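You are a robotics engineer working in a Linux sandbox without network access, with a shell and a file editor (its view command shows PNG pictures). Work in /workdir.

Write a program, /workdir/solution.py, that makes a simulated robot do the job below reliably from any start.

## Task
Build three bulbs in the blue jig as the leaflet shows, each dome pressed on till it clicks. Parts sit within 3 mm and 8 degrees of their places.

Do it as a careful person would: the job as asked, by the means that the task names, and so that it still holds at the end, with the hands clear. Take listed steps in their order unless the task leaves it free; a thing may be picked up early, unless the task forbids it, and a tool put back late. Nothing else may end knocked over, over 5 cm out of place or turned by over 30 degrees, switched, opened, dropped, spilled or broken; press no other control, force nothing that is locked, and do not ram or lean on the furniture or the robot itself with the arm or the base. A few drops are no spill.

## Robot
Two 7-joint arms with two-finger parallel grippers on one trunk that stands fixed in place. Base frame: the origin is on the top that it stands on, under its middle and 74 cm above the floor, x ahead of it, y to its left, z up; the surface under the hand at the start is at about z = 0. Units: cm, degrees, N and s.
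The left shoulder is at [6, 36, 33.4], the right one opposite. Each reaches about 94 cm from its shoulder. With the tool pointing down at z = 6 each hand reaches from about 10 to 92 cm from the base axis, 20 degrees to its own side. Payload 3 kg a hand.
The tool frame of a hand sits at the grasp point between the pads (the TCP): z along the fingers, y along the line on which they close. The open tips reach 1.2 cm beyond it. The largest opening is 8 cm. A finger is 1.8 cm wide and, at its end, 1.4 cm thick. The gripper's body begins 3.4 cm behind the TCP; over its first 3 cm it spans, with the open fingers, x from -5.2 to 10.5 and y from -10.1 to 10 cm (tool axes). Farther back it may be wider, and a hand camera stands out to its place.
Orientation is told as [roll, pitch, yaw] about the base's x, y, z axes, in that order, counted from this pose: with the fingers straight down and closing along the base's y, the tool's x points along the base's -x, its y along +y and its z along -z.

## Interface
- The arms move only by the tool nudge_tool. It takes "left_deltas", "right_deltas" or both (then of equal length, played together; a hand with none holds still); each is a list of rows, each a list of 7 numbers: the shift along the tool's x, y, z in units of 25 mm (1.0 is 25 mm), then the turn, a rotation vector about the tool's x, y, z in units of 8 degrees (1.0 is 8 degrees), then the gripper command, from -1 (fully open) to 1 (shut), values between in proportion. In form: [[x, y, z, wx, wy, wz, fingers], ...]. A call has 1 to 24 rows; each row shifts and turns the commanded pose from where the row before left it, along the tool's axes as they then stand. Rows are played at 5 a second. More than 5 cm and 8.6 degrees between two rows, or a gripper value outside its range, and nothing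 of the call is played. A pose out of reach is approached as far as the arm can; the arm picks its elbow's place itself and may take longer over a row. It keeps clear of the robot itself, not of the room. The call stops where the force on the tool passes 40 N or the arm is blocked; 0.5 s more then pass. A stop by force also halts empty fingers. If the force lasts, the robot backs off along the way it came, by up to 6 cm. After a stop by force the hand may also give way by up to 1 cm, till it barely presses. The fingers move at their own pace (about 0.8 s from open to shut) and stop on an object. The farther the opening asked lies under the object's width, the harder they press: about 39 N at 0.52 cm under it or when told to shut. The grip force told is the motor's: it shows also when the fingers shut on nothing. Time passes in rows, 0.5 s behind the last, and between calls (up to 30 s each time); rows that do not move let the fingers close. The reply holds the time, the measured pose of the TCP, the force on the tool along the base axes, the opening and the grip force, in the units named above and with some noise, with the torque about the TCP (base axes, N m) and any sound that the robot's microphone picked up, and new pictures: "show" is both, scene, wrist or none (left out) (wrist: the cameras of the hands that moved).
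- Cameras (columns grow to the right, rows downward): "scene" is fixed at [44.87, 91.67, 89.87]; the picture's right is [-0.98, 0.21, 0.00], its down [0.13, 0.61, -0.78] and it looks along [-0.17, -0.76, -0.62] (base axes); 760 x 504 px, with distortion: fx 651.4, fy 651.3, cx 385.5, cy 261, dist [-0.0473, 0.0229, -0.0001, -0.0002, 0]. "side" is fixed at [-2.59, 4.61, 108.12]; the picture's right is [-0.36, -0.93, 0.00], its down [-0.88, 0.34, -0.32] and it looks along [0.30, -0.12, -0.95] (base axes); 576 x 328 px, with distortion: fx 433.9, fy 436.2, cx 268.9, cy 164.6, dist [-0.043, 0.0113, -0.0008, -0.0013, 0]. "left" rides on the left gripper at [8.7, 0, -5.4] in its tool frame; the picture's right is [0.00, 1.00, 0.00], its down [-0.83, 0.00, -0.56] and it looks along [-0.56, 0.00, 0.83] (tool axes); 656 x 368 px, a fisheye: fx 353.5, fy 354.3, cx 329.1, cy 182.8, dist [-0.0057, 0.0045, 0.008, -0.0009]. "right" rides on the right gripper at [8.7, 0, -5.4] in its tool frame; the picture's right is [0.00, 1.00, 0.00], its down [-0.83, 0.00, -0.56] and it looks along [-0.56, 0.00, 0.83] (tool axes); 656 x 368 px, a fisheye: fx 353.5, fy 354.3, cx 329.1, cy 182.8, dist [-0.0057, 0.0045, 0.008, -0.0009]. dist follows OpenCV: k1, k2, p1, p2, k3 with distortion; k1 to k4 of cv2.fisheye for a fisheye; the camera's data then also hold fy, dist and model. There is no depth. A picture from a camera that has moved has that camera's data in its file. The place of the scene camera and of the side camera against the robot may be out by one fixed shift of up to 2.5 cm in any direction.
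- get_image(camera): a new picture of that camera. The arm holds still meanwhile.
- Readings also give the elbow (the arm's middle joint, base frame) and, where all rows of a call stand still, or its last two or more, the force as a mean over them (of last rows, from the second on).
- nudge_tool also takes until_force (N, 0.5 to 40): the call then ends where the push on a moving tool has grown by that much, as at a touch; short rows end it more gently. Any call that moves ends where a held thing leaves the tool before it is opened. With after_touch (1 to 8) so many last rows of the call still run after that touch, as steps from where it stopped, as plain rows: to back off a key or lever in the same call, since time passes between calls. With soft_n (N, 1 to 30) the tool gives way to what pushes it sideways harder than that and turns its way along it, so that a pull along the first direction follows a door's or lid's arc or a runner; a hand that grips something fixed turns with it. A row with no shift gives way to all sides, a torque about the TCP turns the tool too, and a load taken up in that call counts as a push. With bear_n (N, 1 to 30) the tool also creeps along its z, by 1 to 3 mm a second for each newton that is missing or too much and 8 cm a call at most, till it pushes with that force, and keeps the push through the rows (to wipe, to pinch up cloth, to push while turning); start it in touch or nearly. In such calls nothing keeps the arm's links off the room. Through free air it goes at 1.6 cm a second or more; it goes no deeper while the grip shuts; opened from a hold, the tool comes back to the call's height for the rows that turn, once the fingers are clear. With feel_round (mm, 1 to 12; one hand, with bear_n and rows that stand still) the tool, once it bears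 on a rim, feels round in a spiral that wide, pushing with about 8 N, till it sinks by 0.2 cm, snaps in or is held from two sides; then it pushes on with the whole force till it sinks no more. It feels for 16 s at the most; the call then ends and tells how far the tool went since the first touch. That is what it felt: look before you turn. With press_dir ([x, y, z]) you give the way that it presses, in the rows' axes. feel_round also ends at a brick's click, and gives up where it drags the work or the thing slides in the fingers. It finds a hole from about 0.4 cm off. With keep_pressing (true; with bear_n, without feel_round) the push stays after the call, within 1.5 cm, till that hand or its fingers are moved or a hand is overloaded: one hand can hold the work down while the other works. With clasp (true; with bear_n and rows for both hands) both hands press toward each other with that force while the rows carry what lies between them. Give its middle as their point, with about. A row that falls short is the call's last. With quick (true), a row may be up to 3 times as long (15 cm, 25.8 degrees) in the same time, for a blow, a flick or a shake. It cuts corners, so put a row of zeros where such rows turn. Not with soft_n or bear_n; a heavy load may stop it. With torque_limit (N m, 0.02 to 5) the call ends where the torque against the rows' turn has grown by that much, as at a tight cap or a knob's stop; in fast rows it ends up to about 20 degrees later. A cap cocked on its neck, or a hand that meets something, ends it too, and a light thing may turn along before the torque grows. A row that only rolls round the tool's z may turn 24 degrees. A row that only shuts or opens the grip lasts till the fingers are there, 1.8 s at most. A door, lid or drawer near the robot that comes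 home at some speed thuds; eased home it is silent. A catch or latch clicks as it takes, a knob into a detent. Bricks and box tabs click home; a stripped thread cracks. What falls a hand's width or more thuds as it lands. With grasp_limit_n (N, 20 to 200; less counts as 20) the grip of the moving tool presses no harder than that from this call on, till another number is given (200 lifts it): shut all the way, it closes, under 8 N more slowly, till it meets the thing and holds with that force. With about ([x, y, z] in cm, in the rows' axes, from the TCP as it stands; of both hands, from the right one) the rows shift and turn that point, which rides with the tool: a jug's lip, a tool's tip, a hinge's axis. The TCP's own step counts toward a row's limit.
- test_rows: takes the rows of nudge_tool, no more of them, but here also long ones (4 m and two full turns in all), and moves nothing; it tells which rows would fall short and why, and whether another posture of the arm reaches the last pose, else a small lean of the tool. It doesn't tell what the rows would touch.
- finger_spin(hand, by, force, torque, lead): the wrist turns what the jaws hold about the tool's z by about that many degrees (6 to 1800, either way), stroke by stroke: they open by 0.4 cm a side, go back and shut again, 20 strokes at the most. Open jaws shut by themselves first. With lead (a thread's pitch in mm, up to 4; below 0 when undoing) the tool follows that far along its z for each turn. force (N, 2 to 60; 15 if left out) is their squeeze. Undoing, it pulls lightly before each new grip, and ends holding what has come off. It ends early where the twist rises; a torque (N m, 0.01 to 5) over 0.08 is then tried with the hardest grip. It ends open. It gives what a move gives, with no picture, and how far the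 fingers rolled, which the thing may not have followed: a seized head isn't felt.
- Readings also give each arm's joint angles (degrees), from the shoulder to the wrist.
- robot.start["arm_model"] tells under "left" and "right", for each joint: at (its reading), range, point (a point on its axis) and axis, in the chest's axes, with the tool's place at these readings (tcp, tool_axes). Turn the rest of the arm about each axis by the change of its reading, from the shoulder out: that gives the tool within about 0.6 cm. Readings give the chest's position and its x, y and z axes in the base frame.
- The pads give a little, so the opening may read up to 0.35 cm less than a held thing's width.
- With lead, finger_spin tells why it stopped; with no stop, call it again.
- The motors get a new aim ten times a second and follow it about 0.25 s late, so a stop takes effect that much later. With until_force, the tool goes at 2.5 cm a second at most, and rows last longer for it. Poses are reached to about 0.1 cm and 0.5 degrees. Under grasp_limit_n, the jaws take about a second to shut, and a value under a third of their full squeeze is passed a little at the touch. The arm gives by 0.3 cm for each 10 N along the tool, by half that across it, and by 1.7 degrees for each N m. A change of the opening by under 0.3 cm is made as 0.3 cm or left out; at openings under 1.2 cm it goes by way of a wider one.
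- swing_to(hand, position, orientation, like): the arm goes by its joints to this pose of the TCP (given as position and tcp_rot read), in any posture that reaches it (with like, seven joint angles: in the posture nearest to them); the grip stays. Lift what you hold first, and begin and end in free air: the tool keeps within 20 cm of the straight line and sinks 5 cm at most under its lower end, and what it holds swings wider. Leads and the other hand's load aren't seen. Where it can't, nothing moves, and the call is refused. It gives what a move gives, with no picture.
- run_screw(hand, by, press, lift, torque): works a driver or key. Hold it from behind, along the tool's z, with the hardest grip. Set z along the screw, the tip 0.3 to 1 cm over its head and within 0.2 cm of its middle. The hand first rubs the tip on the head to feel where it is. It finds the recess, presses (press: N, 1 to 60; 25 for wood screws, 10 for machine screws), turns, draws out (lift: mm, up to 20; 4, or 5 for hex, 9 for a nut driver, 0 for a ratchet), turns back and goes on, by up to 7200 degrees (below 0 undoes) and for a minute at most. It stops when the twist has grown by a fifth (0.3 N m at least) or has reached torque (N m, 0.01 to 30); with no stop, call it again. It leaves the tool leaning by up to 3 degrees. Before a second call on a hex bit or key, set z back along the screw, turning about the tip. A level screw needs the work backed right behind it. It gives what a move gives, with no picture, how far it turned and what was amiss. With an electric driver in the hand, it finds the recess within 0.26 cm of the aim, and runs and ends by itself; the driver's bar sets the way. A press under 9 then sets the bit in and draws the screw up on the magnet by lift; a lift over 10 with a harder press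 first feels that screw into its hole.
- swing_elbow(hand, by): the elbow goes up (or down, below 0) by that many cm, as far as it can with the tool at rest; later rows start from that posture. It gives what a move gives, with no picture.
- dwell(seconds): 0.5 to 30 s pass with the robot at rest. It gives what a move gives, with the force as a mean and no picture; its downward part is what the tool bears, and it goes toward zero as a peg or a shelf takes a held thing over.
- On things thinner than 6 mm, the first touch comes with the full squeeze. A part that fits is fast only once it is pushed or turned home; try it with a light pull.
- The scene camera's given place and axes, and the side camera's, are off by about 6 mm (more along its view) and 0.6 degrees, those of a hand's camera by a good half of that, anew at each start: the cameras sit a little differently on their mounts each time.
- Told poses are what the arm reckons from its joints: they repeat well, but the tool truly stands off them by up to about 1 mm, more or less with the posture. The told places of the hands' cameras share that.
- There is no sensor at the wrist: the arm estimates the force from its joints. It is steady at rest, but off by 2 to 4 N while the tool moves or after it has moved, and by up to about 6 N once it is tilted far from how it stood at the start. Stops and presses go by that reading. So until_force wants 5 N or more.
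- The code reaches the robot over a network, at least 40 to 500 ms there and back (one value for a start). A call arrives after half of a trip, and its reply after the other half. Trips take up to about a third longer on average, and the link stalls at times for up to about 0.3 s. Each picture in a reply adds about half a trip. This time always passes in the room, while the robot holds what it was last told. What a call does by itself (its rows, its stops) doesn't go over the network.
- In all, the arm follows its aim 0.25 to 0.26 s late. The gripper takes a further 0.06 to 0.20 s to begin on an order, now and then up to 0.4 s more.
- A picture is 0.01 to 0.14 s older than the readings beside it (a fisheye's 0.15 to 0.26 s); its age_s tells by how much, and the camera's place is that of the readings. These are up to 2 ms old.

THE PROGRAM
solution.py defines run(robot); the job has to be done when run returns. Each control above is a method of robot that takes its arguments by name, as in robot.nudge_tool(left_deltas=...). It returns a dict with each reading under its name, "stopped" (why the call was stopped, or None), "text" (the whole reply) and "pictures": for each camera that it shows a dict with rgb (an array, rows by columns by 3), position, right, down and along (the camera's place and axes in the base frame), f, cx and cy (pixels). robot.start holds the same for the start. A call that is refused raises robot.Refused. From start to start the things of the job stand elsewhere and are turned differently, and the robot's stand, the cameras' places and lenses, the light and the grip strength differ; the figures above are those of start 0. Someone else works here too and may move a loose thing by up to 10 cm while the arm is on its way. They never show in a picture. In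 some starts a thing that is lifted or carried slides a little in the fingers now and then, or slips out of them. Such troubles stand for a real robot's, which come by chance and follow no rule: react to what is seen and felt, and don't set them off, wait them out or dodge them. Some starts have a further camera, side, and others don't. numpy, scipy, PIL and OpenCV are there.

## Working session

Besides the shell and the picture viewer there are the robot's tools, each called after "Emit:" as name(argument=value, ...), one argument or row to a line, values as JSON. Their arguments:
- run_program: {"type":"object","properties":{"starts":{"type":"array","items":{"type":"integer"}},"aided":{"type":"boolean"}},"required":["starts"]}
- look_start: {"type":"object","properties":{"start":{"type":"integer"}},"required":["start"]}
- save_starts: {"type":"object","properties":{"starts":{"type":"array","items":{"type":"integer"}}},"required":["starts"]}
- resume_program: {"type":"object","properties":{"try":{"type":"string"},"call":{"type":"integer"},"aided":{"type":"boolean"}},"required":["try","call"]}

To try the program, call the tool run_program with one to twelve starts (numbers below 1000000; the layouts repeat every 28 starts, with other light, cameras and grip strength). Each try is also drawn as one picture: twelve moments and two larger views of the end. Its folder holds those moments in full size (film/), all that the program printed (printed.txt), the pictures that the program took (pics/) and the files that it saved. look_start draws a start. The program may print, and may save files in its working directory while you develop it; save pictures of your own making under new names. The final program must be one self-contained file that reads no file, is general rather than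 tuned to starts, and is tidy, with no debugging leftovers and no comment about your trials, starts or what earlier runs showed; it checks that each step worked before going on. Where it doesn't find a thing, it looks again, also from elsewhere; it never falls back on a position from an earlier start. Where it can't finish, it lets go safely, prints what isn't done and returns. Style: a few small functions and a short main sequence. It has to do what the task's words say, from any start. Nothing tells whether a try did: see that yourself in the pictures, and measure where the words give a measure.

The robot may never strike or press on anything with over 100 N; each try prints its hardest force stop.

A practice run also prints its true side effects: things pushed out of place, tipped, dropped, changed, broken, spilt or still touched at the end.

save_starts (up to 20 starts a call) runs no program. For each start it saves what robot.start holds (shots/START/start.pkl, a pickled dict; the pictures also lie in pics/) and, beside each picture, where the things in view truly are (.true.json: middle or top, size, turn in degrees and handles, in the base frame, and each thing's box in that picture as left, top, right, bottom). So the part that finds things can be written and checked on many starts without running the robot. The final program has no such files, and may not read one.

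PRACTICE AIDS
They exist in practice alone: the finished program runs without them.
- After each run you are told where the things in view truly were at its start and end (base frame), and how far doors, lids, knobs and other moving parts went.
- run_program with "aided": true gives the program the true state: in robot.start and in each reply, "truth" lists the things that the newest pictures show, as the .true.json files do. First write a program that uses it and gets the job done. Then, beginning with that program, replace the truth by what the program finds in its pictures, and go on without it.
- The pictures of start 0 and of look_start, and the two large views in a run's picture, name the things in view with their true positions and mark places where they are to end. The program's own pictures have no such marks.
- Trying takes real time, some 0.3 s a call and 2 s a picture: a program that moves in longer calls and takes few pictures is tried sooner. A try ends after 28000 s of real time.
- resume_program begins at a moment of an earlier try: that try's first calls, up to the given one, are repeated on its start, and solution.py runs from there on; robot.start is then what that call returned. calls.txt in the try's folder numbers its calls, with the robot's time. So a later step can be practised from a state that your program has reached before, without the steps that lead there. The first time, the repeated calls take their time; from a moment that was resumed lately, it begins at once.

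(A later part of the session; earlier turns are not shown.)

Emit:
run_program(
  starts=[508,509,510,511,512,513,514,515,516,517,518,519],
)

```text
start 508: the program ran to its end; ended at 838 s after 517 calls; force stops 0; side effects: none; picture: runs/052_start508/film.png
truly, at the start (base frame, cm): bulb body middle [39.4, -4.5, 3.4], turned 85.0 degrees; bulb driver middle [28.4, 24.3, 2.1], turned 84.0 degrees; diode plate middle [21.1, -38.9, 0.7], turned 30.0 degrees; bulb body middle [22.6, 9.9, 4.0], turned -180.0 degrees; bulb driver middle [16.3, 4.3, 1.5], turned 129.0 degrees; diode plate middle [39.2, -58.5, 0.7], turned 56.0 degrees; bulb body middle [16.0, -9.3, 3.4], turned -91.0 degrees; bulb driver middle [33.1, -5.1, 1.5], turned 110.0 degrees; diode plate middle [30.6, -46.3, 0.7], turned -91.0 degrees; opal dome middle [40.2, -22.1, 2.1], turned -43.0 degrees; opal dome middle [6.9, -16.5, 2.1], turned -79.0 degrees; opal dome middle [39.9, -37.2, 2.1], turned -161.0 degrees; leaflet middle [56.1, -0.2, 13.3], turned -90.0 degrees
truly, at the end (base frame, cm): bulb body middle [29.2, -13.0, 4.6], turned 90.0 degrees; bulb driver middle [29.2, -13.0, 5.5], turned -89.0 degrees; diode plate middle [29.1, -21.8, 7.8], turned 64.0 degrees; bulb body middle [29.2, -21.8, 4.6], turned 90.0 degrees; bulb body middle [29.2, -4.2, 4.6], turned -90.0 degrees; diode plate middle [29.2, -4.2, 7.8], turned -58.0 degrees; opal dome middle [29.2, -13.0, 9.4], turned -39.0 degrees; opal dome middle [29.2, -4.2, 9.4], turned -47.0 degrees; opal dome middle [29.2, -21.8, 9.4], turned -101.0 degrees
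Trying again, as the driver isn't where it was.
Trying again, as the fingers have missed the plate.
Trying again, as the plate is gone.

start 509: the program ran to its end; ended at 915 s after 485 calls; force stops 0; side effects: none; picture: runs/052_start509/film.png
truly, at the start (base frame, cm): bulb body middle [33.1, 26.3, 3.4], turned -43.0 degrees; bulb driver middle [31.0, -3.7, 1.5], turned -27.0 degrees; diode plate middle [46.0, -52.9, 0.7], turned 176.0 degrees; bulb body middle [8.0, -14.3, 3.4], turned 58.0 degrees; bulb driver middle [19.1, 22.4, 2.1], turned 50.0 degrees; diode plate middle [36.4, -51.3, 0.7], turned 94.0 degrees; bulb body middle [2.2, 17.5, 3.4], turned -175.0 degrees; bulb driver middle [35.8, -1.0, 1.5], turned 153.0 degrees; diode plate middle [5.3, -23.0, 0.7], turned 170.0 degrees; opal dome middle [38.6, -25.4, 2.1], turned 163.0 degrees; opal dome middle [36.1, -34.8, 2.1], turned -164.0 degrees; opal dome middle [19.0, -57.9, 2.1], turned 136.0 degrees; leaflet middle [56.3, -16.3, 13.3], turned -91.0 degrees
truly, at the end (base frame, cm): bulb body middle [24.2, -26.8, 4.6], turned -93.0 degrees; bulb body middle [24.2, -9.2, 4.6], turned 89.0 degrees; diode plate middle [24.2, -9.2, 7.8], turned -148.0 degrees; bulb body middle [24.2, -18.0, 4.6], turned -89.0 degrees; bulb driver middle [24.2, -9.2, 5.5], turned -92.0 degrees; diode plate middle [24.2, -26.9, 7.8], turned 137.0 degrees; opal dome middle [24.2, -18.0, 9.4], turned 163.0 degrees; opal dome middle [24.2, -9.2, 9.4], turned -135.0 degrees; opal dome middle [24.2, -26.8, 9.4], turned 104.0 degrees

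start 510: the program ran to its end; ended at 869 s after 517 calls; force stops 0; side effects: none; picture: runs/052_start510/film.png
truly, at the start (base frame, cm): bulb body middle [34.7, -24.6, 4.0], turned -144.0 degrees; bulb driver middle [21.9, -15.8, 2.1], turned 125.0 degrees; diode plate middle [17.1, -82.9, 0.7], turned -119.0 degrees; bulb body middle [12.7, -22.3, 3.4], turned 27.0 degrees; bulb driver middle [35.3, -46.5, 1.5], turned 53.0 degrees; diode plate middle [28.2, -76.5, 0.7], turned -6.0 degrees; bulb body middle [42.5, -41.5, 3.4], turned 72.0 degrees; bulb driver middle [34.8, -35.3, 1.5], turned 122.0 degrees; diode plate middle [35.6, -61.5, 0.7], turned -163.0 degrees; opal dome middle [17.7, -67.1, 2.1], turned -142.0 degrees; opal dome middle [45.7, -82.4, 2.1], turned 3.0 degrees; opal dome middle [33.5, -90.7, 2.1], turned 75.0 degrees; leaflet middle [61.1, -30.9, 13.3], turned -92.0 degrees
truly, at the end (base frame, cm): bulb body middle [29.2, -43.0, 4.6], turned 92.0 degrees; diode plate middle [29.2, -51.8, 7.8], turned -57.0 degrees; bulb body middle [29.2, -51.8, 4.6], turned 91.0 degrees; diode plate middle [29.2, -34.2, 7.8], turned 54.0 degrees; bulb body middle [29.2, -34.2, 4.6], turned 89.0 degrees; bulb driver middle [29.2, -51.8, 5.5], turned -90.0 degrees; diode plate middle [29.2, -43.1, 7.8], turned -160.0 degrees; opal dome middle [29.2, -43.0, 9.4], turned -110.0 degrees; opal dome middle [29.2, -51.8, 9.4], turned 34.0 degrees; opal dome middle [29.2, -34.2, 9.4], turned 105.0 degrees
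Trying again, as the fingers have missed the dome.
Trying again, as the dome is gone.

start 511: the program ran to its end; ended at 761 s after 480 calls; force stops 0; side effects: none; picture: runs/052_start511/film.png
truly, at the start (base frame, cm): bulb body middle [23.7, 14.7, 3.4], turned -107.0 degrees; bulb driver middle [42.9, 47.9, 1.5], turned -132.0 degrees; diode plate middle [35.4, -14.6, 0.7], turned 128.0 degrees; bulb body middle [36.6, 17.9, 3.4], turned 59.0 degrees; bulb driver middle [37.3, 9.4, 1.5], turned 29.0 degrees; diode plate middle [24.5, -25.4, 0.7], turned 106.0 degrees; bulb body middle [14.7, 25.2, 3.4], turned -92.0 degrees; bulb driver middle [45.2, 35.9, 1.5], turned 89.0 degrees; diode plate middle [12.3, 1.4, 0.7], turned 116.0 degrees; opal dome middle [22.6, -37.9, 2.1], turned -84.0 degrees; opal dome middle [42.9, -33.1, 2.1], turned -142.0 degrees; opal dome middle [37.8, -1.6, 2.1], turned -107.0 degrees; leaflet middle [58.2, -3.2, 13.3], turned -100.0 degrees
truly, at the end (base frame, cm): bulb body middle [29.2, 7.0, 4.6], turned -90.0 degrees; bulb driver middle [29.2, 15.8, 5.5], turned -88.0 degrees; diode plate middle [29.2, -1.8, 7.8], turned 125.0 degrees; bulb body middle [29.2, 15.8, 4.6], turned 91.0 degrees; diode plate middle [29.2, 15.8, 7.8], turned 138.0 degrees; bulb body middle [29.2, -1.8, 4.6], turned -91.0 degrees; bulb driver middle [29.1, 7.0, 5.5], turned -90.0 degrees; diode plate middle [29.2, 7.0, 7.8], turned -10.0 degrees; opal dome middle [29.2, -1.8, 9.4], turned -84.0 degrees; opal dome middle [29.2, 15.8, 9.4], turned -110.0 degrees; opal dome middle [29.2, 7.0, 9.4], turned 165.0 degrees
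Trying again, as the right arm was stopped on its way.

start 512: the program ran to its end; ended at 1262 s after 601 calls; force stops 0; side effects: none; picture: runs/052_start512/film.png
truly, at the start (base frame, cm): bulb body middle [11.4, -6.8, 3.4], turned -177.0 degrees; bulb driver middle [40.7, -5.0, 1.5], turned -128.0 degrees; diode plate middle [21.5, -44.2, 0.7], turned 109.0 degrees; bulb body middle [42.8, -42.1, 3.4], turned 116.0 degrees; bulb driver middle [16.5, -51.2, 1.5], turned -131.0 degrees; diode plate middle [7.0, -69.2, 0.7], turned -125.0 degrees; bulb body middle [44.3, -21.6, 3.4], turned -138.0 degrees; bulb driver middle [13.3, -27.1, 1.5], turned -2.0 degrees; diode plate middle [7.2, -52.9, 0.7], turned -146.0 degrees; opal dome middle [38.6, -31.0, 2.1], turned -112.0 degrees; opal dome middle [40.7, -68.9, 2.1], turned -124.0 degrees; opal dome middle [50.8, -73.6, 2.1], turned 20.0 degrees; leaflet middle [61.2, -41.7, 13.3], turned -89.0 degrees
truly, at the end (base frame, cm): bulb body middle [29.2, -51.8, 4.6], turned 91.0 degrees; bulb driver middle [29.2, -51.8, 5.5], turned -89.0 degrees; diode plate middle [29.2, -43.0, 7.8], turned 86.0 degrees; bulb body middle [29.2, -43.0, 4.6], turned 91.0 degrees; bulb driver middle [29.2, -34.2, 5.5], turned -90.0 degrees; diode plate middle [29.1, -34.2, 7.8], turned -40.0 degrees; bulb body middle [29.2, -34.2, 4.6], turned -90.0 degrees; bulb driver middle [29.2, -43.0, 5.5], turned -89.0 degrees; diode plate middle [29.2, -51.9, 7.8], turned 5.0 degrees; opal dome middle [29.2, -51.8, 9.4], turned 159.0 degrees; opal dome middle [29.2, -34.2, 9.4], turned -63.0 degrees; opal dome middle [29.2, -43.0, 9.4], turned 21.0 degrees
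Trying again, as the body doesn't sit right.

start 513: the program ran to its end; ended at 1038 s after 503 calls; force stops 0; side effects: none; picture: runs/052_start513/film.png
truly, at the start (base frame, cm): bulb body middle [44.8, 7.6, 3.4], turned -104.0 degrees; bulb driver middle [35.0, 30.8, 1.5], turned 151.0 degrees; diode plate middle [41.4, -22.7, 0.7], turned -106.0 degrees; bulb body middle [40.0, -7.8, 3.4], turned -98.0 degrees; bulb driver middle [32.1, 25.5, 2.1], turned -4.0 degrees; diode plate middle [26.3, -35.4, 0.7], turned -1.0 degrees; bulb body middle [15.3, 4.9, 3.4], turned 31.0 degrees; bulb driver middle [25.8, 35.0, 1.5], turned 11.0 degrees; diode plate middle [36.0, -63.6, 0.7], turned -83.0 degrees; opal dome middle [14.2, -9.3, 2.1], turned -154.0 degrees; opal dome middle [9.6, -20.4, 2.1], turned 157.0 degrees; opal dome middle [41.6, -40.6, 2.1], turned 143.0 degrees; leaflet middle [60.9, -7.6, 13.3], turned -90.0 degrees
truly, at the end (base frame, cm): bulb body middle [29.2, -21.8, 4.6], turned -91.0 degrees; bulb driver middle [29.2, -13.0, 5.5], turned -89.0 degrees; diode plate middle [29.2, -12.9, 7.8], turned -105.0 degrees; bulb body middle [29.2, -13.0, 4.6], turned -90.0 degrees; bulb driver middle [29.2, -4.2, 5.5], turned -91.0 degrees; diode plate middle [29.3, -4.2, 7.8], turned 56.0 degrees; bulb body middle [29.2, -4.2, 4.6], turned 89.0 degrees; bulb driver middle [29.3, -21.8, 5.5], turned -91.0 degrees; diode plate middle [29.3, -21.8, 7.8], turned 4.0 degrees; opal dome middle [29.2, -4.2, 9.4], turned -126.0 degrees; opal dome middle [29.2, -13.0, 9.4], turned -141.0 degrees; opal dome middle [29.2, -21.8, 9.4], turned -128.0 degrees
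Trying again, as something is in the way to the plate.

start 514: the program ran to its end; ended at 755 s after 435 calls; force stops 0; side effects: none; picture: runs/052_start514/film.png
truly, at the start (base frame, cm): bulb body middle [17.5, -10.2, 3.4], turned 3.0 degrees; bulb driver middle [43.6, 5.7, 1.5], turned 56.0 degrees; diode plate middle [22.8, -19.0, 0.7], turned -47.0 degrees; bulb body middle [27.0, 21.1, 4.0], turned -87.0 degrees; bulb driver middle [32.7, 21.7, 2.1], turned -117.0 degrees; diode plate middle [12.4, -18.3, 0.7], turned 171.0 degrees; bulb body middle [49.6, 16.2, 3.4], turned 165.0 degrees; bulb driver middle [17.9, -4.0, 1.5], turned 155.0 degrees; diode plate middle [16.4, -43.7, 0.7], turned 109.0 degrees; opal dome middle [3.7, -20.5, 2.1], turned 165.0 degrees; opal dome middle [39.5, -26.5, 2.1], turned -164.0 degrees; opal dome middle [45.0, -42.0, 2.1], turned 44.0 degrees; leaflet middle [58.9, -13.2, 13.3], turned -90.0 degrees; scrap tray middle [32.2, 46.0, 1.5], turned -90.0 degrees
truly, at the end (base frame, cm): bulb body middle [29.2, -13.0, 4.6], turned 89.0 degrees; bulb driver middle [29.2, -13.0, 5.5], turned -90.0 degrees; diode plate middle [29.2, -21.8, 7.8], turned -105.0 degrees; bulb body middle [29.2, -4.2, 4.6], turned -91.0 degrees; bulb driver middle [29.1, -21.8, 5.5], turned -89.0 degrees; diode plate middle [29.2, -13.0, 7.8], turned -159.0 degrees; bulb body middle [29.2, -21.8, 4.6], turned 91.0 degrees; diode plate middle [29.2, -4.2, 7.8], turned 168.0 degrees; opal dome middle [29.2, -4.2, 9.4], turned 165.0 degrees; opal dome middle [29.2, -13.0, 9.4], turned -165.0 degrees; opal dome middle [29.2, -21.8, 9.4], turned 136.0 degrees

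start 515: the program ran to its end; ended at 782 s after 485 calls; force stops 0; side effects: none; picture: runs/052_start515/film.png
truly, at the start (base frame, cm): bulb body middle [42.4, -28.9, 3.4], turned 176.0 degrees; bulb driver middle [38.3, -10.4, 0.5], turned 118.0 degrees; diode plate middle [8.6, -55.8, 0.7], turned 151.0 degrees; bulb body middle [28.4, -19.6, 4.0], turned -176.0 degrees; bulb driver middle [15.7, -44.1, 1.5], turned 50.0 degrees; diode plate middle [17.2, -52.2, 0.7], turned 16.0 degrees; bulb body middle [35.4, -58.2, 3.4], turned 27.0 degrees; bulb driver middle [16.9, -6.5, 1.5], turned 153.0 degrees; diode plate middle [37.7, -94.6, 0.7], turned -118.0 degrees; opal dome middle [42.2, -41.7, 2.1], turned -140.0 degrees; opal dome middle [18.2, -63.7, 2.1], turned -7.0 degrees; opal dome middle [7.9, -86.1, 2.1], turned 38.0 degrees; scrap tray middle [32.2, 6.0, 1.5], turned -90.0 degrees
truly, at the end (base frame, cm): bulb body middle [29.2, -44.2, 4.6], turned 90.0 degrees; bulb driver middle [29.3, -52.9, 5.5], turned -89.0 degrees; diode plate middle [29.2, -52.9, 7.8], turned -88.0 degrees; bulb body middle [29.2, -53.0, 4.6], turned -89.0 degrees; bulb driver middle [29.2, -61.8, 5.5], turned -90.0 degrees; diode plate middle [29.2, -61.8, 7.8], turned 104.0 degrees; bulb body middle [29.2, -61.8, 4.6], turned 90.0 degrees; bulb driver middle [29.2, -44.2, 5.5], turned -89.0 degrees; diode plate middle [29.2, -44.3, 7.8], turned -88.0 degrees; opal dome middle [29.2, -44.2, 9.4], turned -170.0 degrees; opal dome middle [29.2, -61.8, 9.4], turned -38.0 degrees; opal dome middle [29.2, -53.0, 9.4], turned 97.0 degrees

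start 516: the program ran to its end; ended at 1021 s after 535 calls; force stops 0; side effects: none; picture: runs/052_start516/film.png
truly, at the start (base frame, cm): bulb body middle [37.7, 6.5, 3.4], turned 11.0 degrees; bulb driver middle [8.7, 7.8, 1.5], turned -138.0 degrees; diode plate middle [29.5, -34.8, 0.7], turned 118.0 degrees; bulb body middle [50.0, 16.3, 3.4], turned 78.0 degrees; bulb driver middle [28.7, 10.9, 2.1], turned 135.0 degrees; diode plate middle [11.4, -47.6, 0.7], turned -59.0 degrees; bulb body middle [18.7, -10.8, 3.4], turned 22.0 degrees; bulb driver middle [23.3, -15.9, 0.8], turned 2.0 degrees; diode plate middle [19.2, -25.5, 0.7], turned 77.0 degrees; opal dome middle [30.8, -60.4, 2.1], turned -134.0 degrees; opal dome middle [36.7, -23.6, 2.1], turned 139.0 degrees; opal dome middle [27.7, -50.1, 2.1], turned -180.0 degrees; leaflet middle [54.7, -17.5, 13.3], turned -97.0 degrees
truly, at the end (base frame, cm): bulb body middle [29.2, -4.2, 4.6], turned 89.0 degrees; bulb driver middle [29.2, -13.0, 5.5], turned -91.0 degrees; diode plate middle [29.2, -4.2, 7.8], turned 148.0 degrees; bulb body middle [29.2, -21.8, 4.6], turned 91.0 degrees; bulb driver middle [29.2, -4.2, 5.5], turned -90.0 degrees; diode plate middle [29.2, -13.0, 7.8], turned 76.0 degrees; bulb body middle [29.2, -13.0, 4.6], turned 90.0 degrees; bulb driver middle [29.2, -21.8, 5.5], turned -89.0 degrees; diode plate middle [29.2, -21.9, 7.8], turned 138.0 degrees; opal dome middle [29.2, -21.8, 9.4], turned -13.0 degrees; opal dome middle [29.2, -13.0, 9.4], turned 109.0 degrees; opal dome middle [29.2, -4.2, 9.4], turned -59.0 degrees
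Trying again, as the body can't be made out.

start 517: the program ran to its end; ended at 994 s after 541 calls; force stops 0; side effects: none; picture: runs/052_start517/film.png
truly, at the start (base frame, cm): bulb body middle [16.7, -25.8, 3.4], turned 142.0 degrees; bulb driver middle [45.1, -12.5, 1.5], turned 96.0 degrees; diode plate middle [42.1, -39.6, 0.7], turned 73.0 degrees; bulb body middle [23.0, -4.7, 4.0], turned -153.0 degrees; bulb driver middle [39.9, -8.9, 1.5], turned 46.0 degrees; diode plate middle [26.1, -72.4, 0.7], turned -161.0 degrees; bulb body middle [40.1, -16.9, 2.0], turned 61.0 degrees; bulb driver middle [42.4, -13.1, 1.5], turned 83.0 degrees; diode plate middle [36.7, -77.0, 0.7], turned -18.0 degrees; opal dome middle [39.6, -27.9, 2.1], turned -106.0 degrees; opal dome middle [19.9, -42.7, 2.1], turned 40.0 degrees; opal dome middle [34.8, -60.2, 2.1], turned 147.0 degrees; leaflet middle [59.3, -31.5, 13.3], turned -93.0 degrees
truly, at the end (base frame, cm): bulb body middle [29.2, -29.2, 4.6], turned 89.0 degrees; bulb driver middle [29.2, -38.0, 5.5], turned -90.0 degrees; diode plate middle [29.3, -29.2, 7.8], turned 131.0 degrees; bulb body middle [29.2, -38.0, 4.6], turned 90.0 degrees; bulb driver middle [29.2, -46.9, 5.5], turned -89.0 degrees; diode plate middle [29.3, -38.1, 7.8], turned -100.0 degrees; bulb body middle [29.2, -46.8, 4.6], turned 91.0 degrees; bulb driver middle [29.3, -29.2, 5.5], turned -91.0 degrees; diode plate middle [29.2, -46.8, 7.8], turned -17.0 degrees; opal dome middle [29.2, -29.2, 9.4], turned -108.0 degrees; opal dome middle [29.2, -38.0, 9.4], turned -49.0 degrees; opal dome middle [29.2, -46.8, 9.4], turned 119.0 degrees

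start 518: the program ran to its end; ended at 745 s after 443 calls; force stops 0; side effects: none; picture: runs/052_start518/film.png
truly, at the start (base frame, cm): bulb body middle [13.6, 10.5, 3.4], turned -155.0 degrees; bulb driver middle [35.2, 44.0, 1.5], turned -71.0 degrees; diode plate middle [11.7, 2.0, 0.7], turned -97.0 degrees; bulb body middle [26.7, 34.7, 4.0], turned 171.0 degrees; bulb driver middle [40.1, -8.0, 1.5], turned 145.0 degrees; diode plate middle [34.9, -20.9, 0.7], turned -27.0 degrees; bulb body middle [37.5, 17.7, 3.4], turned 179.0 degrees; bulb driver middle [39.9, -0.9, 1.5], turned -178.0 degrees; diode plate middle [16.0, -19.3, 0.7], turned 93.0 degrees; opal dome middle [7.4, -19.8, 2.1], turned -169.0 degrees; opal dome middle [9.9, -9.0, 2.1], turned -91.0 degrees; opal dome middle [33.4, -7.8, 2.1], turned 144.0 degrees; leaflet middle [54.2, 3.7, 13.3], turned -91.0 degrees; scrap tray middle [27.2, 61.0, 1.5], turned -90.0 degrees
truly, at the end (base frame, cm): bulb body middle [24.2, 10.8, 4.6], turned -90.0 degrees; bulb driver middle [24.2, -6.8, 5.5], turned -89.0 degrees; diode plate middle [24.2, 10.8, 7.8], turned 116.0 degrees; bulb body middle [24.2, 2.0, 4.6], turned 90.0 degrees; diode plate middle [24.2, 2.0, 7.8], turned 3.0 degrees; bulb body middle [24.2, -6.8, 4.6], turned 91.0 degrees; diode plate middle [24.2, -6.7, 7.8], turned 125.0 degrees; opal dome middle [24.2, 2.0, 9.4], turned 131.0 degrees; opal dome middle [24.2, 10.8, 9.4], turned 179.0 degrees; opal dome middle [24.2, -6.8, 9.4], turned 146.0 degrees; frosted lens middle [24.2, 88.0, 11.2], turned -90.0 degrees

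start 519: the program ran to its end; ended at 908 s after 517 calls; force stops 0; side effects: none; picture: runs/052_start519/film.png
truly, at the start (base frame, cm): bulb body middle [4.8, -22.1, 3.4], turned 52.0 degrees; bulb driver middle [30.3, -15.9, 2.1], turned 157.0 degrees; diode plate middle [22.2, -64.9, 0.7], turned 102.0 degrees; bulb body middle [40.7, -30.0, 3.4], turned -29.0 degrees; bulb driver middle [20.9, -30.8, 1.5], turned 111.0 degrees; diode plate middle [20.0, -81.8, 0.7], turned -143.0 degrees; bulb body middle [23.1, 3.6, 3.4], turned -117.0 degrees; bulb driver middle [31.6, -7.1, 2.1], turned 131.0 degrees; diode plate middle [47.6, -71.3, 0.7], turned -100.0 degrees; opal dome middle [31.0, -63.2, 2.1], turned 109.0 degrees; opal dome middle [4.2, -56.8, 2.1], turned 95.0 degrees; opal dome middle [47.8, -54.9, 2.1], turned -60.0 degrees; leaflet middle [58.9, -24.8, 13.3], turned -92.0 degrees; scrap tray middle [32.2, 21.0, 1.5], turned -90.0 degrees
truly, at the end (base frame, cm): bulb body middle [29.2, -46.8, 4.6], turned -91.0 degrees; diode plate middle [29.2, -29.3, 7.8], turned 161.0 degrees; bulb body middle [29.2, -29.2, 4.6], turned -91.0 degrees; bulb driver middle [29.2, -38.0, 5.5], turned -91.0 degrees; diode plate middle [29.2, -46.8, 7.8], turned -56.0 degrees; bulb body middle [29.2, -38.0, 4.6], turned 89.0 degrees; bulb driver middle [29.2, -46.8, 5.5], turned -91.0 degrees; diode plate middle [29.2, -38.0, 7.8], turned -71.0 degrees; opal dome middle [29.2, -29.2, 9.4], turned 168.0 degrees; opal dome middle [29.2, -38.0, 9.4], turned 153.0 degrees; opal dome middle [29.2, -46.8, 9.4], turned -104.0 degrees
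Trying again, as the dome is gone.
Trying again, as the dome isn't where it was.
Trying again, as the dome is gone.
```

View /workdir/runs/052_start508/film.png

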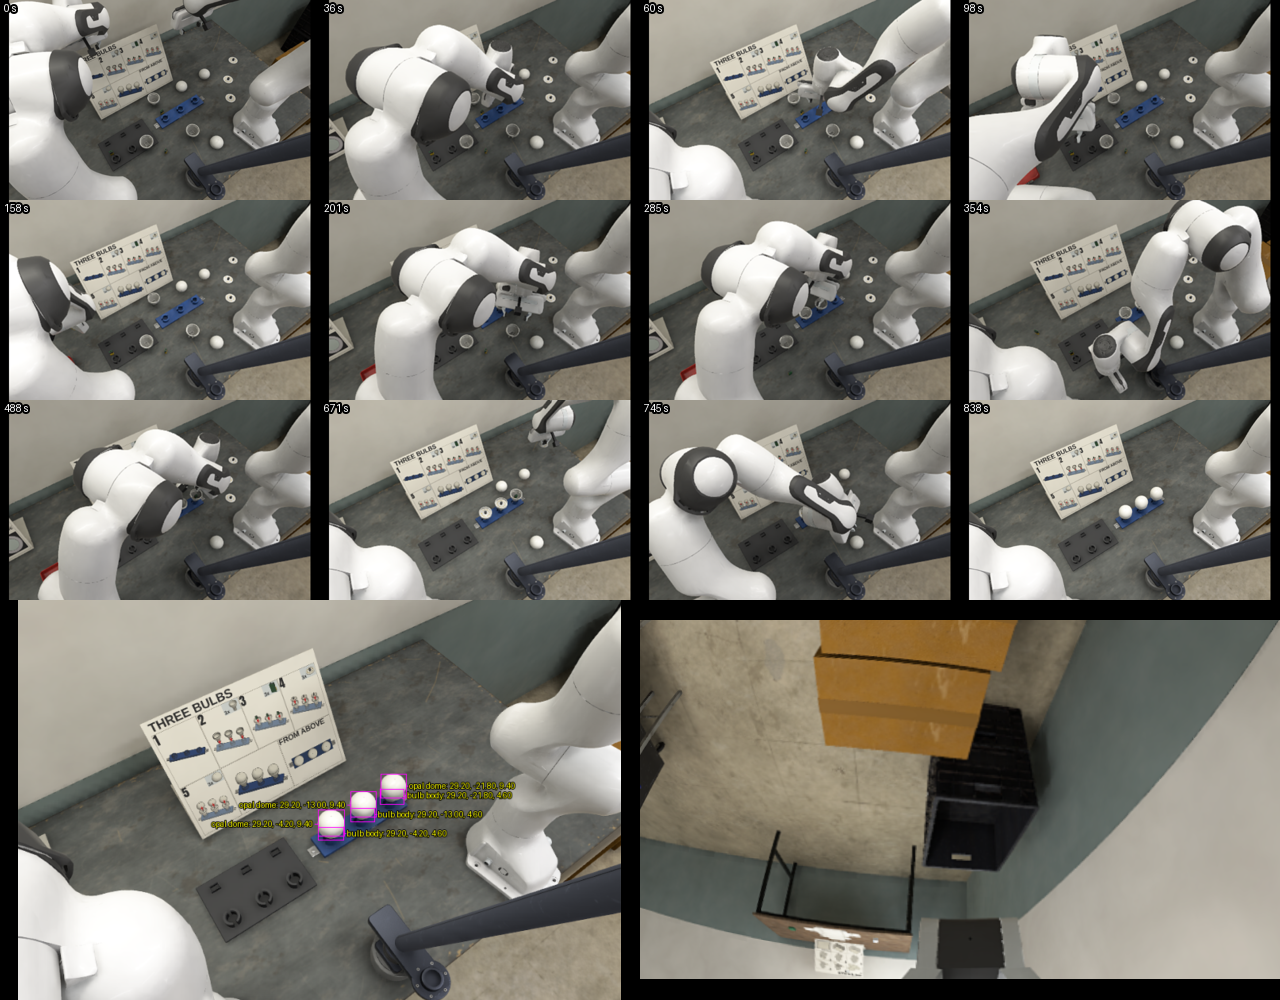

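```bash
cd /workdir; ls runs/052_start511 | head -20; ls runs/052_start511/pics | wc -l; head -c 1500 runs/052_start511/calls.txt; echo; for s in 508 509 510 511 512 513 514 515 516 517 518 519; do echo -n "$s: "; grep -ciE "snap|click" runs/052_start$s/calls.txt; done
```

```text
calls.txt
film
film.png
pics
printed.txt
solution.py
144
1 2.0 s nudge_tool
2 2.8 s nudge_tool
3 6.0 s swing_to
4 9.0 s swing_to
5 11.5 s swing_to
6 14.1 s swing_to
7 16.4 s swing_to
8 17.5 s dwell
9 17.6 s get_image
10 20.0 s swing_to
11 21.0 s dwell
12 21.1 s get_image
13 24.4 s swing_to
14 25.5 s dwell
15 25.6 s get_image
16 29.4 s swing_to
17 30.4 s dwell
18 30.5 s get_image
19 33.6 s swing_to
20 34.7 s dwell
21 34.8 s get_image
22 36.7 s swing_to
23 39.4 s swing_to
24 42.7 s swing_to
25 44.6 s swing_to
26 48.2 s swing_to
27 49.7 s swing_to
28 50.8 s dwell
29 50.9 s get_image
30 54.0 s swing_to
31 55.1 s dwell
32 55.1 s get_image
33 58.1 s swing_to
34 59.2 s dwell
35 59.5 s get_image
36 61.5 s swing_to
37 64.7 s swing_to
38 67.2 s swing_to
39 69.1 s swing_to
40 72.0 s swing_to
41 73.0 s dwell
42 73.1 s get_image
43 75.3 s swing_to
44 76.3 s dwell
45 76.4 s get_image
46 79.0 s swing_to
47 80.0 s dwell
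48 80.1 s get_image
49 81.9 s swing_to
50 83.0 s dwell
51 83.1 s get_image
52 86.1 s swing_to
53 89.2 s swing_to
54 91.5 s swing_to
55 92.5 s dwell
56 92.6 s get_image
57 95.5 s swing_to
58 96.6 s dwell
59 96.6 s get_image
60 108.9 s swing_to
61 110.0 s dwell
62 110.1 s get_image
63 115.4 s nudge_tool
64 117.2 s swing_to
65 118.3 s dwell
66 118.4 s get_image
67 119.2 s nudge_tool
68 122.4 s nudge_tool
69 124.2 s nudge_tool
70 125.8 s nudge_tool
71 127.4 s swing_to
72 129.3 s swing_to
73 130.3 s dwell
74 130.4 s get_image
75 131.4 s nudge_tool
76 133.3 s nudge_tool
77 135.3 s nudge_tool
78 136.5 s nudge_tool
79 137.9 s nudge_tool
80
508: 0
509: 0
510: 0
511: 0
512: 0
513: 0
514: 0
515: 0
516: 0
517: 0
518: 0
519: 0
```

```bash
cd /workdir; ls runs/052_start511/film; python3 - <<'EOF'
from PIL import Image, ImageDraw
import glob
W=Image.new('RGB',(4*480,3*320))
for k,s in enumerate(range(508,520)):
    f=sorted(glob.glob(f'runs/052_start{s}/film/*'))
    im=Image.open(f'runs/052_start{s}/film.png').convert('RGB').crop((0,600,640,1000)).resize((480,320),Image.LANCZOS)
    ImageDraw.Draw(im).text((5,5),str(s),fill=(255,0,0))
    W.paste(im,((k%4)*480,(k//4)*320))
W.save('dev/m1.png')
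EOF
grep -n "stopped on its way\|is in the way to\|doesn't sit right\|is gone\|can't be made out\|have missed\|isn't where it was" solution.py; cat src/40_arm.py | sed -n 1,150p
```

```text
00_0s.png
01_37s.png
02_59s.png
03_97s.png
04_146s.png
05_182s.png
06_254s.png
07_317s.png
08_438s.png
09_605s.png
10_671s.png
11_761s.png
653:            raise Stuck(f"the {self.name} arm was stopped on its way")
1880:            raise Stuck(f'the {part.kind.name} is gone')
1888:    raise Stuck(f"the {part.kind.name} can't be made out")
2021:        raise Stuck(f'something is in the way to the {part.kind.name}')
2026:        raise Stuck(f'the fingers have missed the {part.kind.name}')
2040:        raise Stuck(f"the {part.kind.name} isn't where it was")
2292:    raise Stuck(f"the {part.kind.name} doesn't sit right")
# ---------------------------------------------------------------- moving an arm

LOOSE_HEIGHT = 7.4      # no loose part stands higher
TRAVEL_MARGIN = 1.5
PARKED = np.array([-80, -10, 0, 105, 0, 65, 0.0])       # folded away, high and to the arm's own side


class Stuck(Exception):
    """A step can't be done as it was planned."""


class Impasse(Exception):
    """The job can't go on."""


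class Refusal(Stuck):
    """The robot has refused a call, and nothing has moved."""


def hide_fingers(view, tool, opening):
    for section in ([(-0.25, 1.4), (1.6, 1.4), (-0.25, -1.0), (1.9, -0.5)],
                    [(0, -0.5), (1.8, -0.3), (2.9, -2.0), (2.9, -3.4), (0.6, -3.4)]):
        corners = np.array([(x, opening / 2 + y, z) for y, z in section for x in (-1.15, 1.15)])
        for side in (1, -1):
            view.hide(apply(tool, corners * [1, side, 1]))


class Arm:
    def __init__(self, robot, reading, name):
        self.robot, self.reading, self.name = robot, reading, name
        self.chain = Chain(reading['arm_model'][name], self.told('chest position'))
        self.base = self.chain.shoulder * [1, 1, 0]
        self.side = np.sign(self.base[1])
        self.keep_out = [drum(pose(self.base * [1, side, 1] - back * X), 10.45, (-5, height))   # for the hands
                         for side in (1, -1) for back, height in ((0, 18), (2.5, 14))]
        self.camera = inv(self.tool) @ View(reading['pictures'][name]).told
        self.mount = np.eye(4)              # how the camera really sits against its told place
        self.calibrated = False
        self.sent, self.opening = self.tool, 8.0        # what was last commanded
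        self.held = None                    # the part between the fingers, its pose in the tool's frame
        self.other = None
        self.sounds = []
        self.trail = []                     # postures that the arm has come by
        self.failed = []                    # postures that it didn't get to
        self.refused = []                   # pairs of postures between which it wouldn't swing
        self.chance = np.random.default_rng(0)

    def told(self, key):
        return np.array(self.reading[key], float)

    @property
    def tool(self):
        angles = self.told(self.name + '_tcp_rot')
        return pose(self.told(self.name + '_position'), Rotation.from_euler('xyz', angles, True).as_matrix() @ DOWN)

    @property
    def joints(self):
        return self.told(self.name + '_joint angles')

    @property
    def width(self):
        return float(self.reading[self.name + '_width'])

    @property
    def holds(self):
        return self.held is not None and self.width > 0.5

    def heard(self, sound):
        return any(sound in heard for heard in self.sounds)

    def call(self, control, **arguments):
        try:
            reply = getattr(self.robot, control)(**arguments)
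        except self.robot.Refused as refusal:
            raise Refusal(f'{control} was refused: {refusal}') from None
        self.reading.update(reply)
        self.sounds += [str(reply['heard'])] if reply.get('heard') else []
        return reply

    def nudge(self, steps, **options):
        grip = float(np.clip(1 - self.opening / 4, -1, 1))
        rows = [[float(v) for v in np.r_[step[:3] / 2.5, step[3:] / 8]] + [grip] for step in steps]
        return self.call('nudge_tool', **{self.name + '_deltas': rows}, **options)

    def move(self, T, stride=1.5, within=0.25, **options):
        """Goes to T in a straight line. With until_force, it tells whether it has touched something."""
        distance, angle = gap(self.sent, T)
        n = int(np.clip(np.ceil(max(distance / stride, angle / 5)), 1, 24))
        way = [between(self.sent, T, i / n) for i in range(n + 1)]
        steps = [inv(a) @ b for a, b in zip(way, way[1:])]
        reply = self.nudge([np.r_[step[:3, 3], rotvec(step[:3, :3])] for step in steps], **options)
        touched = bool(reply['stopped']) and 'until_force' in options
        short = reply['stopped'] or any('out of reach' in key for key in reply) or gap(self.tool, T)[0] > 1.2
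        self.sent = self.tool if short else T
        if self.held and not self.holds:
            raise Stuck(f'the {self.held.kind.name} has slipped out of the fingers')
        if not touched and (reply['stopped'] or gap(self.sent, T)[0] > within):
            raise Stuck(f"the {self.name} hand didn't get to its place")
        return touched

    def grip(self, opening, force=25):
        self.opening = opening
        if self.nudge([np.zeros(6)], grasp_limit_n=force)['stopped']:
            self.sent = self.tool

    def look(self):
        self.call('dwell', seconds=0.5)
        view = View(self.call('get_image', camera=self.name)['pictures'][self.name])
        view.T = view.told @ self.mount
        return view

    def hide_robot(self, view):
        hide_fingers(view, self.tool, self.width)
        view.hide_balls(np.vstack([self.chain.balls(self.joints)[0, :15], self.other.balls(self.other.joints)]))
        for base in (self.base, self.other.base):
            view.hide(base + np.vstack([circle(7, 0), circle(5.5, 14), grid([-14, -2], [-9.5, 9.5], [0, 2])]))
        view.hide(circle(5, 5.5))           # the mast's foot and what rides on it
        view.hide(grid([-12, 7.5], [-3, 3], [9, 11]))

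    @property
    def load(self):
        return carried(self.held.T, self.held.kind.balls) if self.held else np.zeros((0, 4))

    def balls(self, q):
        hand = carried(self.chain.tool(q)[0], PALM[PALM[:, 3] > 1])
        return np.vstack([self.chain.balls(q)[0], hand, balls_of(self.chain.tool(q)[:, :3, 3], 5)])

    def leeway(self, q, hand, solids, other):
        """The room that each posture has to spare against the robot, and with its links against the solids."""
        links = self.chain.balls(q)
        fore = np.concatenate([links[:, LINK_BALLS[:, 0] >= 4], carried(self.chain.tool(q), hand)], 1)
        bulky = fore[:, fore[0, :, 3] > 1]
        return np.min([clearance(links[:, 7:], solids) - 2, lowest(links[:, 7:]) - 1, clearance(fore, self.keep_out),
                       apart(bulky, links[:, LINK_BALLS[:, 0] <= 1]) - 3,
                       apart(np.concatenate([links[:, 5:13], bulky], 1), self.other.balls(other)[None]) - 4.5], 0)

    def posture(self, poses, hand, solids, least=0):
        """The easiest posture at the first of the poses from which the tool can pass through all, and its cost."""
        q = self.chain.postures(poses[-1], 6)
        cost = np.abs(q[:, [2, 4]]).sum(1) / 150 + np.abs(q - self.joints).max(1) / 200
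        for failed in self.failed:
            cost += 6 * (np.abs(q - failed)[:, :6].max(1) < 30)
        order = np.argsort(cost + np.maximum(14 - self.chain.slack(q), 0) / 4)
        for batch in filter(len, (order[:6], order[6:60:2])):
            at, slack, leeway = q[batch], 99.0, 99.0
            for T in poses[::-1]:
                at, there = self.chain.follow(at, T)
                slack = np.minimum(slack, self.chain.slack(at) * there)
                leeway = np.minimum(leeway, self.leeway(at, hand, solids, PARKED))
            total = cost[batch] + np.maximum(14 - slack, 0) / 4 + np.maximum(2 - leeway, 0)
```

View /workdir/dev/m1.png

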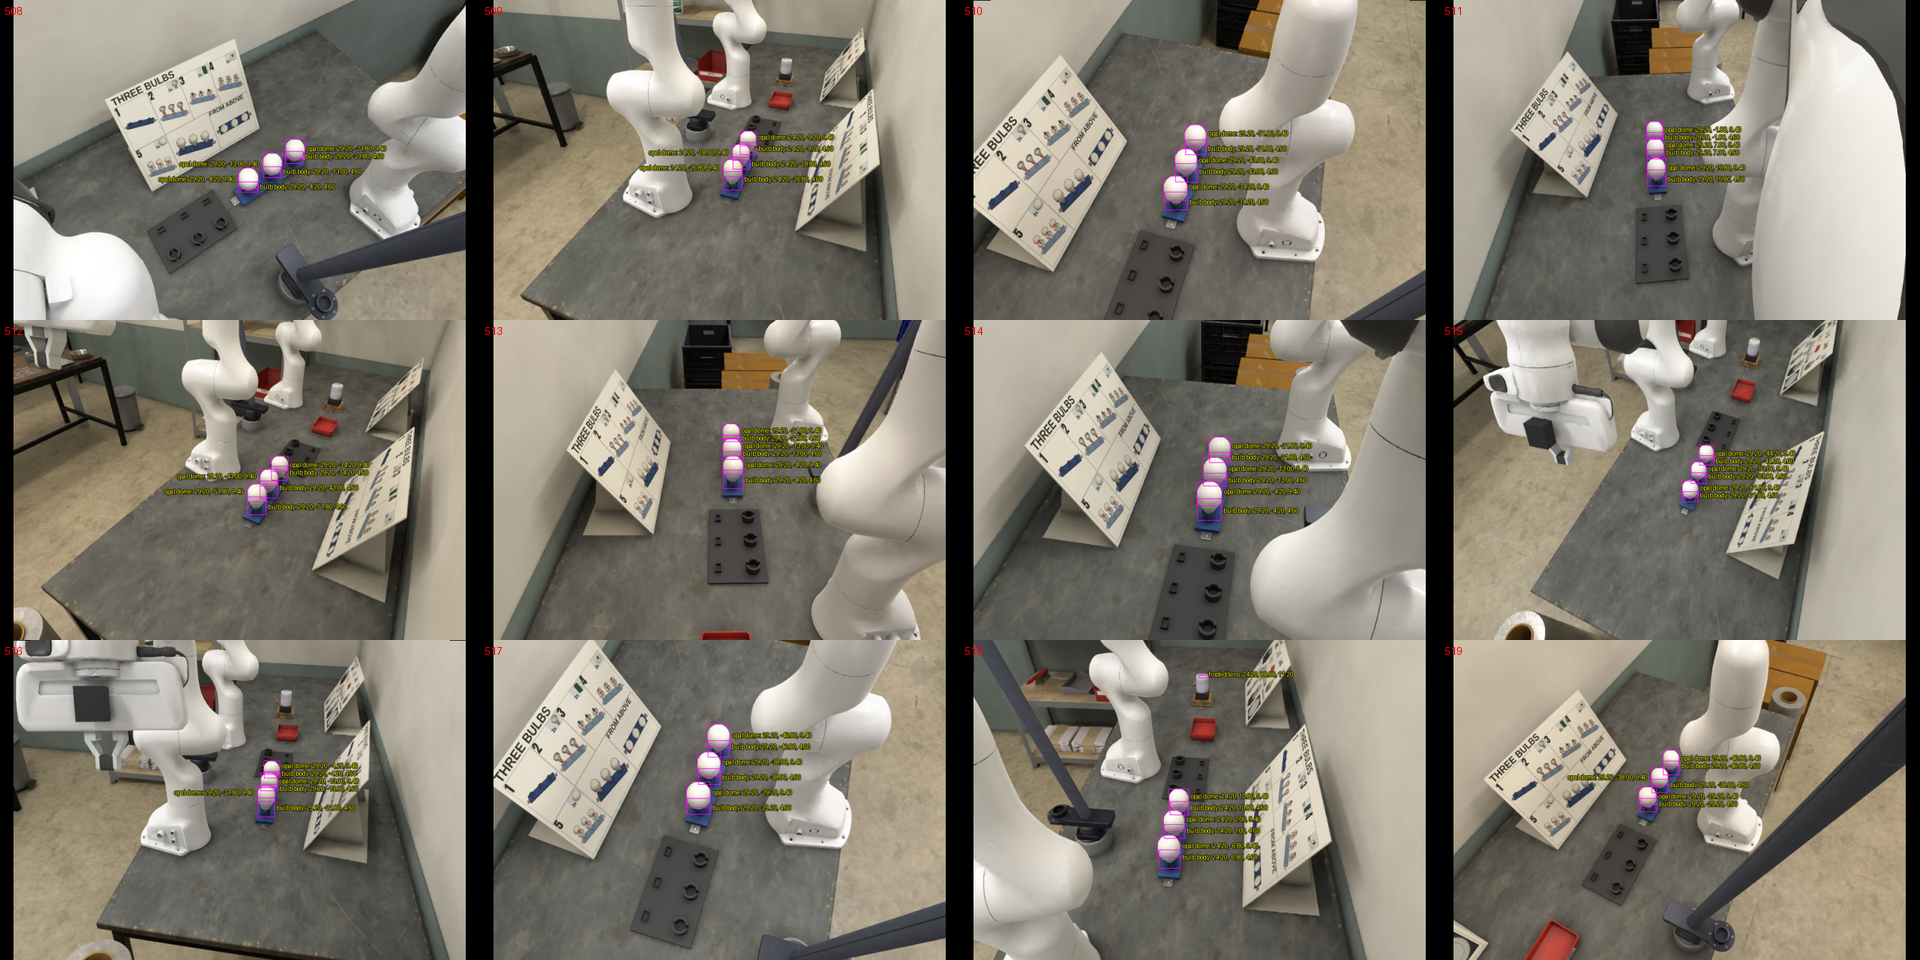

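```bash
cd /workdir; sed -n 630,700p solution.py; sed -n 2005,2060p solution.py; sed -n 2255,2293p solution.py; ls runs/052_start511/pics | head -8; cat runs/052_start511/pics/$(ls runs/052_start511/pics | grep json | sed -n 8p) | head -c 700
```

```text
                filter(None, (self.winding_way(ends, setting) for _ in range(3))), key=len, default=None)
            if way:
                return way
        self.failed.append(goal)
        raise Stuck('there is no clear way')

    def swing(self, q, T, depth=0):
        """A swing that is refused is made in two halves, as the robot won't turn its wrist over at once with a load."""
        angles = Rotation.from_matrix(T[:3, :3] @ DOWN).as_euler('xyz', True)
        start = self.joints
        try:
            reply = self.call('swing_to', hand=self.name, position=T[:3, 3].tolist(), orientation=angles.tolist(),
                              like=q.tolist())
        except Refusal:
            middle = (q + start) / 2
            if depth > 4 or np.abs(q - middle).max() < 6:
                raise
            self.swing(middle, self.chain.tool(middle)[0], depth + 1)
            return self.swing(q, T, depth + 1)
        self.trail.append(start)
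        arrived = not reply['stopped'] and gap(self.tool, T)[0] < 0.5
        self.sent = T if arrived else self.tool
        if not arrived or self.held and not self.holds:
            raise Stuck(f"the {self.name} arm was stopped on its way")

    def travel(self, q, solids, T=None):
        """Swings to the posture q, which has the tool at T.

        Where a swing is refused or ends in another posture than planned, it finds a new way from there."""
        for _ in range(8):
            *way, _ = self.route(q, solids)
            try:
                for posture in way:
                    self.swing(posture, self.chain.tool(posture)[0])
                    if np.abs(self.joints - posture).max() > 7:
                        break
                else:
                    posture = q
                    return self.swing(q, self.chain.tool(q)[0] if T is None else T)
            except Refusal:
                if np.abs(self.joints - q).max() < 15:
                    break
            self.refused.append(np.r_[self.joints, posture])
        self.failed.append(q)
        raise Stuck(f'the {self.name} arm finds no way')

    @property
    def parked(self):
        return bool(np.abs(self.joints - PARKED).max() < 10)

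    def park(self, solids):
        if not self.parked:
            self.travel(PARKED, solids)

    def viewpoint(self, point, distance, solids, dislike):
        """The handiest posture and tool pose from which the camera looks at the point, and their cost."""
        outward = yaw_of(point - self.base)
        level_lean = np.degrees(np.arcsin(-self.camera[0, 2]))
        options = []
        for swivel, tilt, bearing in grid(range(-150, 181, 30), [0, 12, 24, 34], range(0, 360, 60)):
            if tilt or not bearing:
                R = turn(turn(Z, outward + swivel + bearing) @ Y, tilt) @ pointing(outward + swivel, level_lean)
                options.append((dislike(swivel, tilt, R), pose(point - R @ apply(self.camera, distance * Z), R)))
        best, hand = (8.0, None, None), hand_balls(self.width)
        for extra, T in sorted(options, key=lambda option: option[0]):
            if extra > best[0] - 0.7:
                break
            if clearance(carried(T, hand), solids + [level(LOOSE_HEIGHT)]) > TRAVEL_MARGIN + 0.3:
                q, cost = self.posture([T], hand, solids)
                if cost + extra < best[0] and self.sees(q, T, point):
                    best = cost + extra, q, T
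    return arm.move(T, 0.3, within=force / 15, until_force=force)


def lift(arm, height, aside=0 * Z):
    arm.move(at_height(shifted(arm.sent, aside), height), within=2.5)


def let_go(arm, opening):
    arm.held = None
    arm.grip(opening)


def take(arm, part, grasp, aside=0 * Z):
    """From above the part: goes down and grips it. The fingers may meet what it rests on a little early."""
    T = part.T @ grasp.tool
    if approach(arm, T, aside) and gap(arm.tool, T)[0] > 0.45:
        raise Stuck(f'something is in the way to the {part.kind.name}')
    opening = arm.opening
    arm.grip(0)
    if not 0.8 * min(grasp.width, part.kind.width) - 0.1 < arm.width < grasp.width + 0.5:
        arm.grip(opening)
        raise Stuck(f'the fingers have missed the {part.kind.name}')
    arm.held = Part(part.kind, inv(arm.tool) @ part.T)


def pick(bench, plan):
    arm, part = plan.arm, plan.part
    top, aside = above_part(arm, part.T @ plan.grasp.tool), slant(arm, part.T @ plan.grasp.tool)
    part.inspected = False
    part.missed.append((arm, top))
    arm.grip(plan.grasp.opening)
    go(arm, bench, plan.pick, top)
    view = arm.look()
    arm.hide_robot(view)
    if not refit(view, bench, part):
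        raise Stuck(f"the {part.kind.name} isn't where it was")
    take(arm, part, plan.grasp, aside)
    part.missed.clear()
    bench.parts.remove(part)
    lift(arm, top[2, 3], aside)


def carry(bench, plan):
    plan.arm.travel(plan.place, bench.solids(), plan.over)


def set_down(bench, plan):
    carry(bench, plan)
    arm, part, height = plan.arm, plan.part, plan.arm.sent[2, 3]
    measure_held(arm, arm.look())
    T = plan.goal @ inv(arm.held.T)
    if part.kind is DRIVER or lowest(carried(T, hand_balls(arm.width))) < 0.2:
        T = plan.goal @ plan.grasp.tool
    if not approach(arm, shifted(T, 1.5 * Z)):
        feel(arm, shifted(T, -(3 if part.kind is BODY else 0.7) * Z))
    part.T, part.moved, part.inspected, part.distance = plan.goal, True, False, np.inf

def settle_driver(bench, plan):
    """Looks and feels whether the driver is home in its pocket, and rights it if it leans."""
    for attempt in range(12):
        view = next(looks_into(bench, plan), None)
        driver = view and find_in_body(view, bench.seat(BODY, plan.socket))
        leans = driver and tilt_of(driver.T) > 14
        if (not leans or attempt > 2) and abs(press(bench, plan)) < 0.2:
            bench.unchecked = None
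            return
        if not driver:
            count_out(bench, plan)
            raise Stuck("the driver isn't in its body")
        stroke_upright(bench, plan, driver)
    raise Impasse('a driver has jammed in its body')


def check(bench, plan):
    """Makes sure that the part last put in sits right, and takes it out again if it doesn't."""
    arm, part = plan.arm, plan.part
    if part.kind is DRIVER:
        return settle_driver(bench, plan)
    if part.kind is BODY:
        angle = body_in_socket(bench, plan)
        part.T = pose(part.T[:3, 3], turn(Z, angle or 0) @ bench.jig[:3, :3])
        sits, proud = angle is not None and abs(angle) < 4, 0
    else:
        proud = press(bench, plan)
        sits = arm.heard('snap') if part.kind is DOME else abs(proud) < 0.25
    if sits:
        bench.unchecked = None
        return
    arm.grip(plan.grasp.opening if part.kind.width > 2 else 1.9)
    go(arm, bench, plan.place, plan.over)
    count_out(bench, plan)
    part.T = shifted(plan.goal, max(proud, 0) / 2 * Z)
    take(arm, part, plan.grasp)
    raise Stuck(f"the {part.kind.name} doesn't sit right")
# ---------------------------------------------------------------- the job
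000_left.json
000_left.png
000_right.json
000_right.png
000_scene.json
000_scene.png
000_side.json
000_side.png
{"position": [22.11, -6.42, 24.38], "right": [-0.8747, 0.4847, -0.001], "down": [0.4011, 0.725, 0.5599], "along": [0.2721, 0.4893, -0.8286], "f": 353.5, "cx": 329.1, "cy": 182.8, "fy": 354.3, "dist": [-0.0057, 0.0045, 0.008, -0.0009], "model": "fisheye", "age_s": 0.193}
```

```bash
cd /workdir; cat > dev/contact.py <<'EOF'
import sys,glob,os
from PIL import Image, ImageDraw
run=sys.argv[1]; a,b=int(sys.argv[2]),int(sys.argv[3]); cols=int(sys.argv[4]) if len(sys.argv)>4 else 6
fs=[f for f in sorted(glob.glob(f'runs/{run}/pics/*.png')) if a<=int(os.path.basename(f)[:3])<=b]
w=1920//cols; h=w*368//656
W=Image.new('RGB',(cols*w,-(-len(fs)//cols)*h))
for k,f in enumerate(fs):
    im=Image.open(f).convert('RGB').resize((w,h),Image.LANCZOS)
    ImageDraw.Draw(im).text((3,3),os.path.basename(f)[:-4],fill=(255,0,0))
    W.paste(im,((k%cols)*w,(k//cols)*h))
W.save(sys.argv[5] if len(sys.argv)>5 else 'dev/m1.png'); print(len(fs))
EOF
ls runs/052_start511/pics/*.png | xargs -n1 basename | xargs; python3 dev/contact.py 052_start511 10 999 8
```

```text
000_left.png 000_right.png 000_scene.png 000_side.png 012_right.png 015_right.png 019_right.png 023_right.png 026_right.png 037_left.png 041_left.png 045_left.png 054_right.png 057_right.png 061_right.png 064_right.png 071_left.png 075_left.png 079_left.png 084_left.png 094_left.png 104_left.png 113_right.png 121_right.png 130_right.png 134_right.png 138_right.png 150_right.png 153_right.png 158_right.png 165_right.png 175_right.png 179_right.png 184_right.png 192_right.png 202_right.png 206_right.png 215_right.png 223_right.png 227_right.png 234_left.png 243_left.png 253_left.png 264_left.png 268_left.png 277_left.png 286_left.png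 297_left.png 302_left.png 310_left.png 319_left.png 326_right.png 335_right.png 344_right.png 354_right.png 358_right.png 367_right.png 381_right.png 389_left.png 396_left.png 410_left.png 419_right.png 432_right.png 445_right.png 450_right.png 457_right.png 471_right.png 476_right.png 484_right.png 499_right.png 505_right.png 517_right.png
68
```

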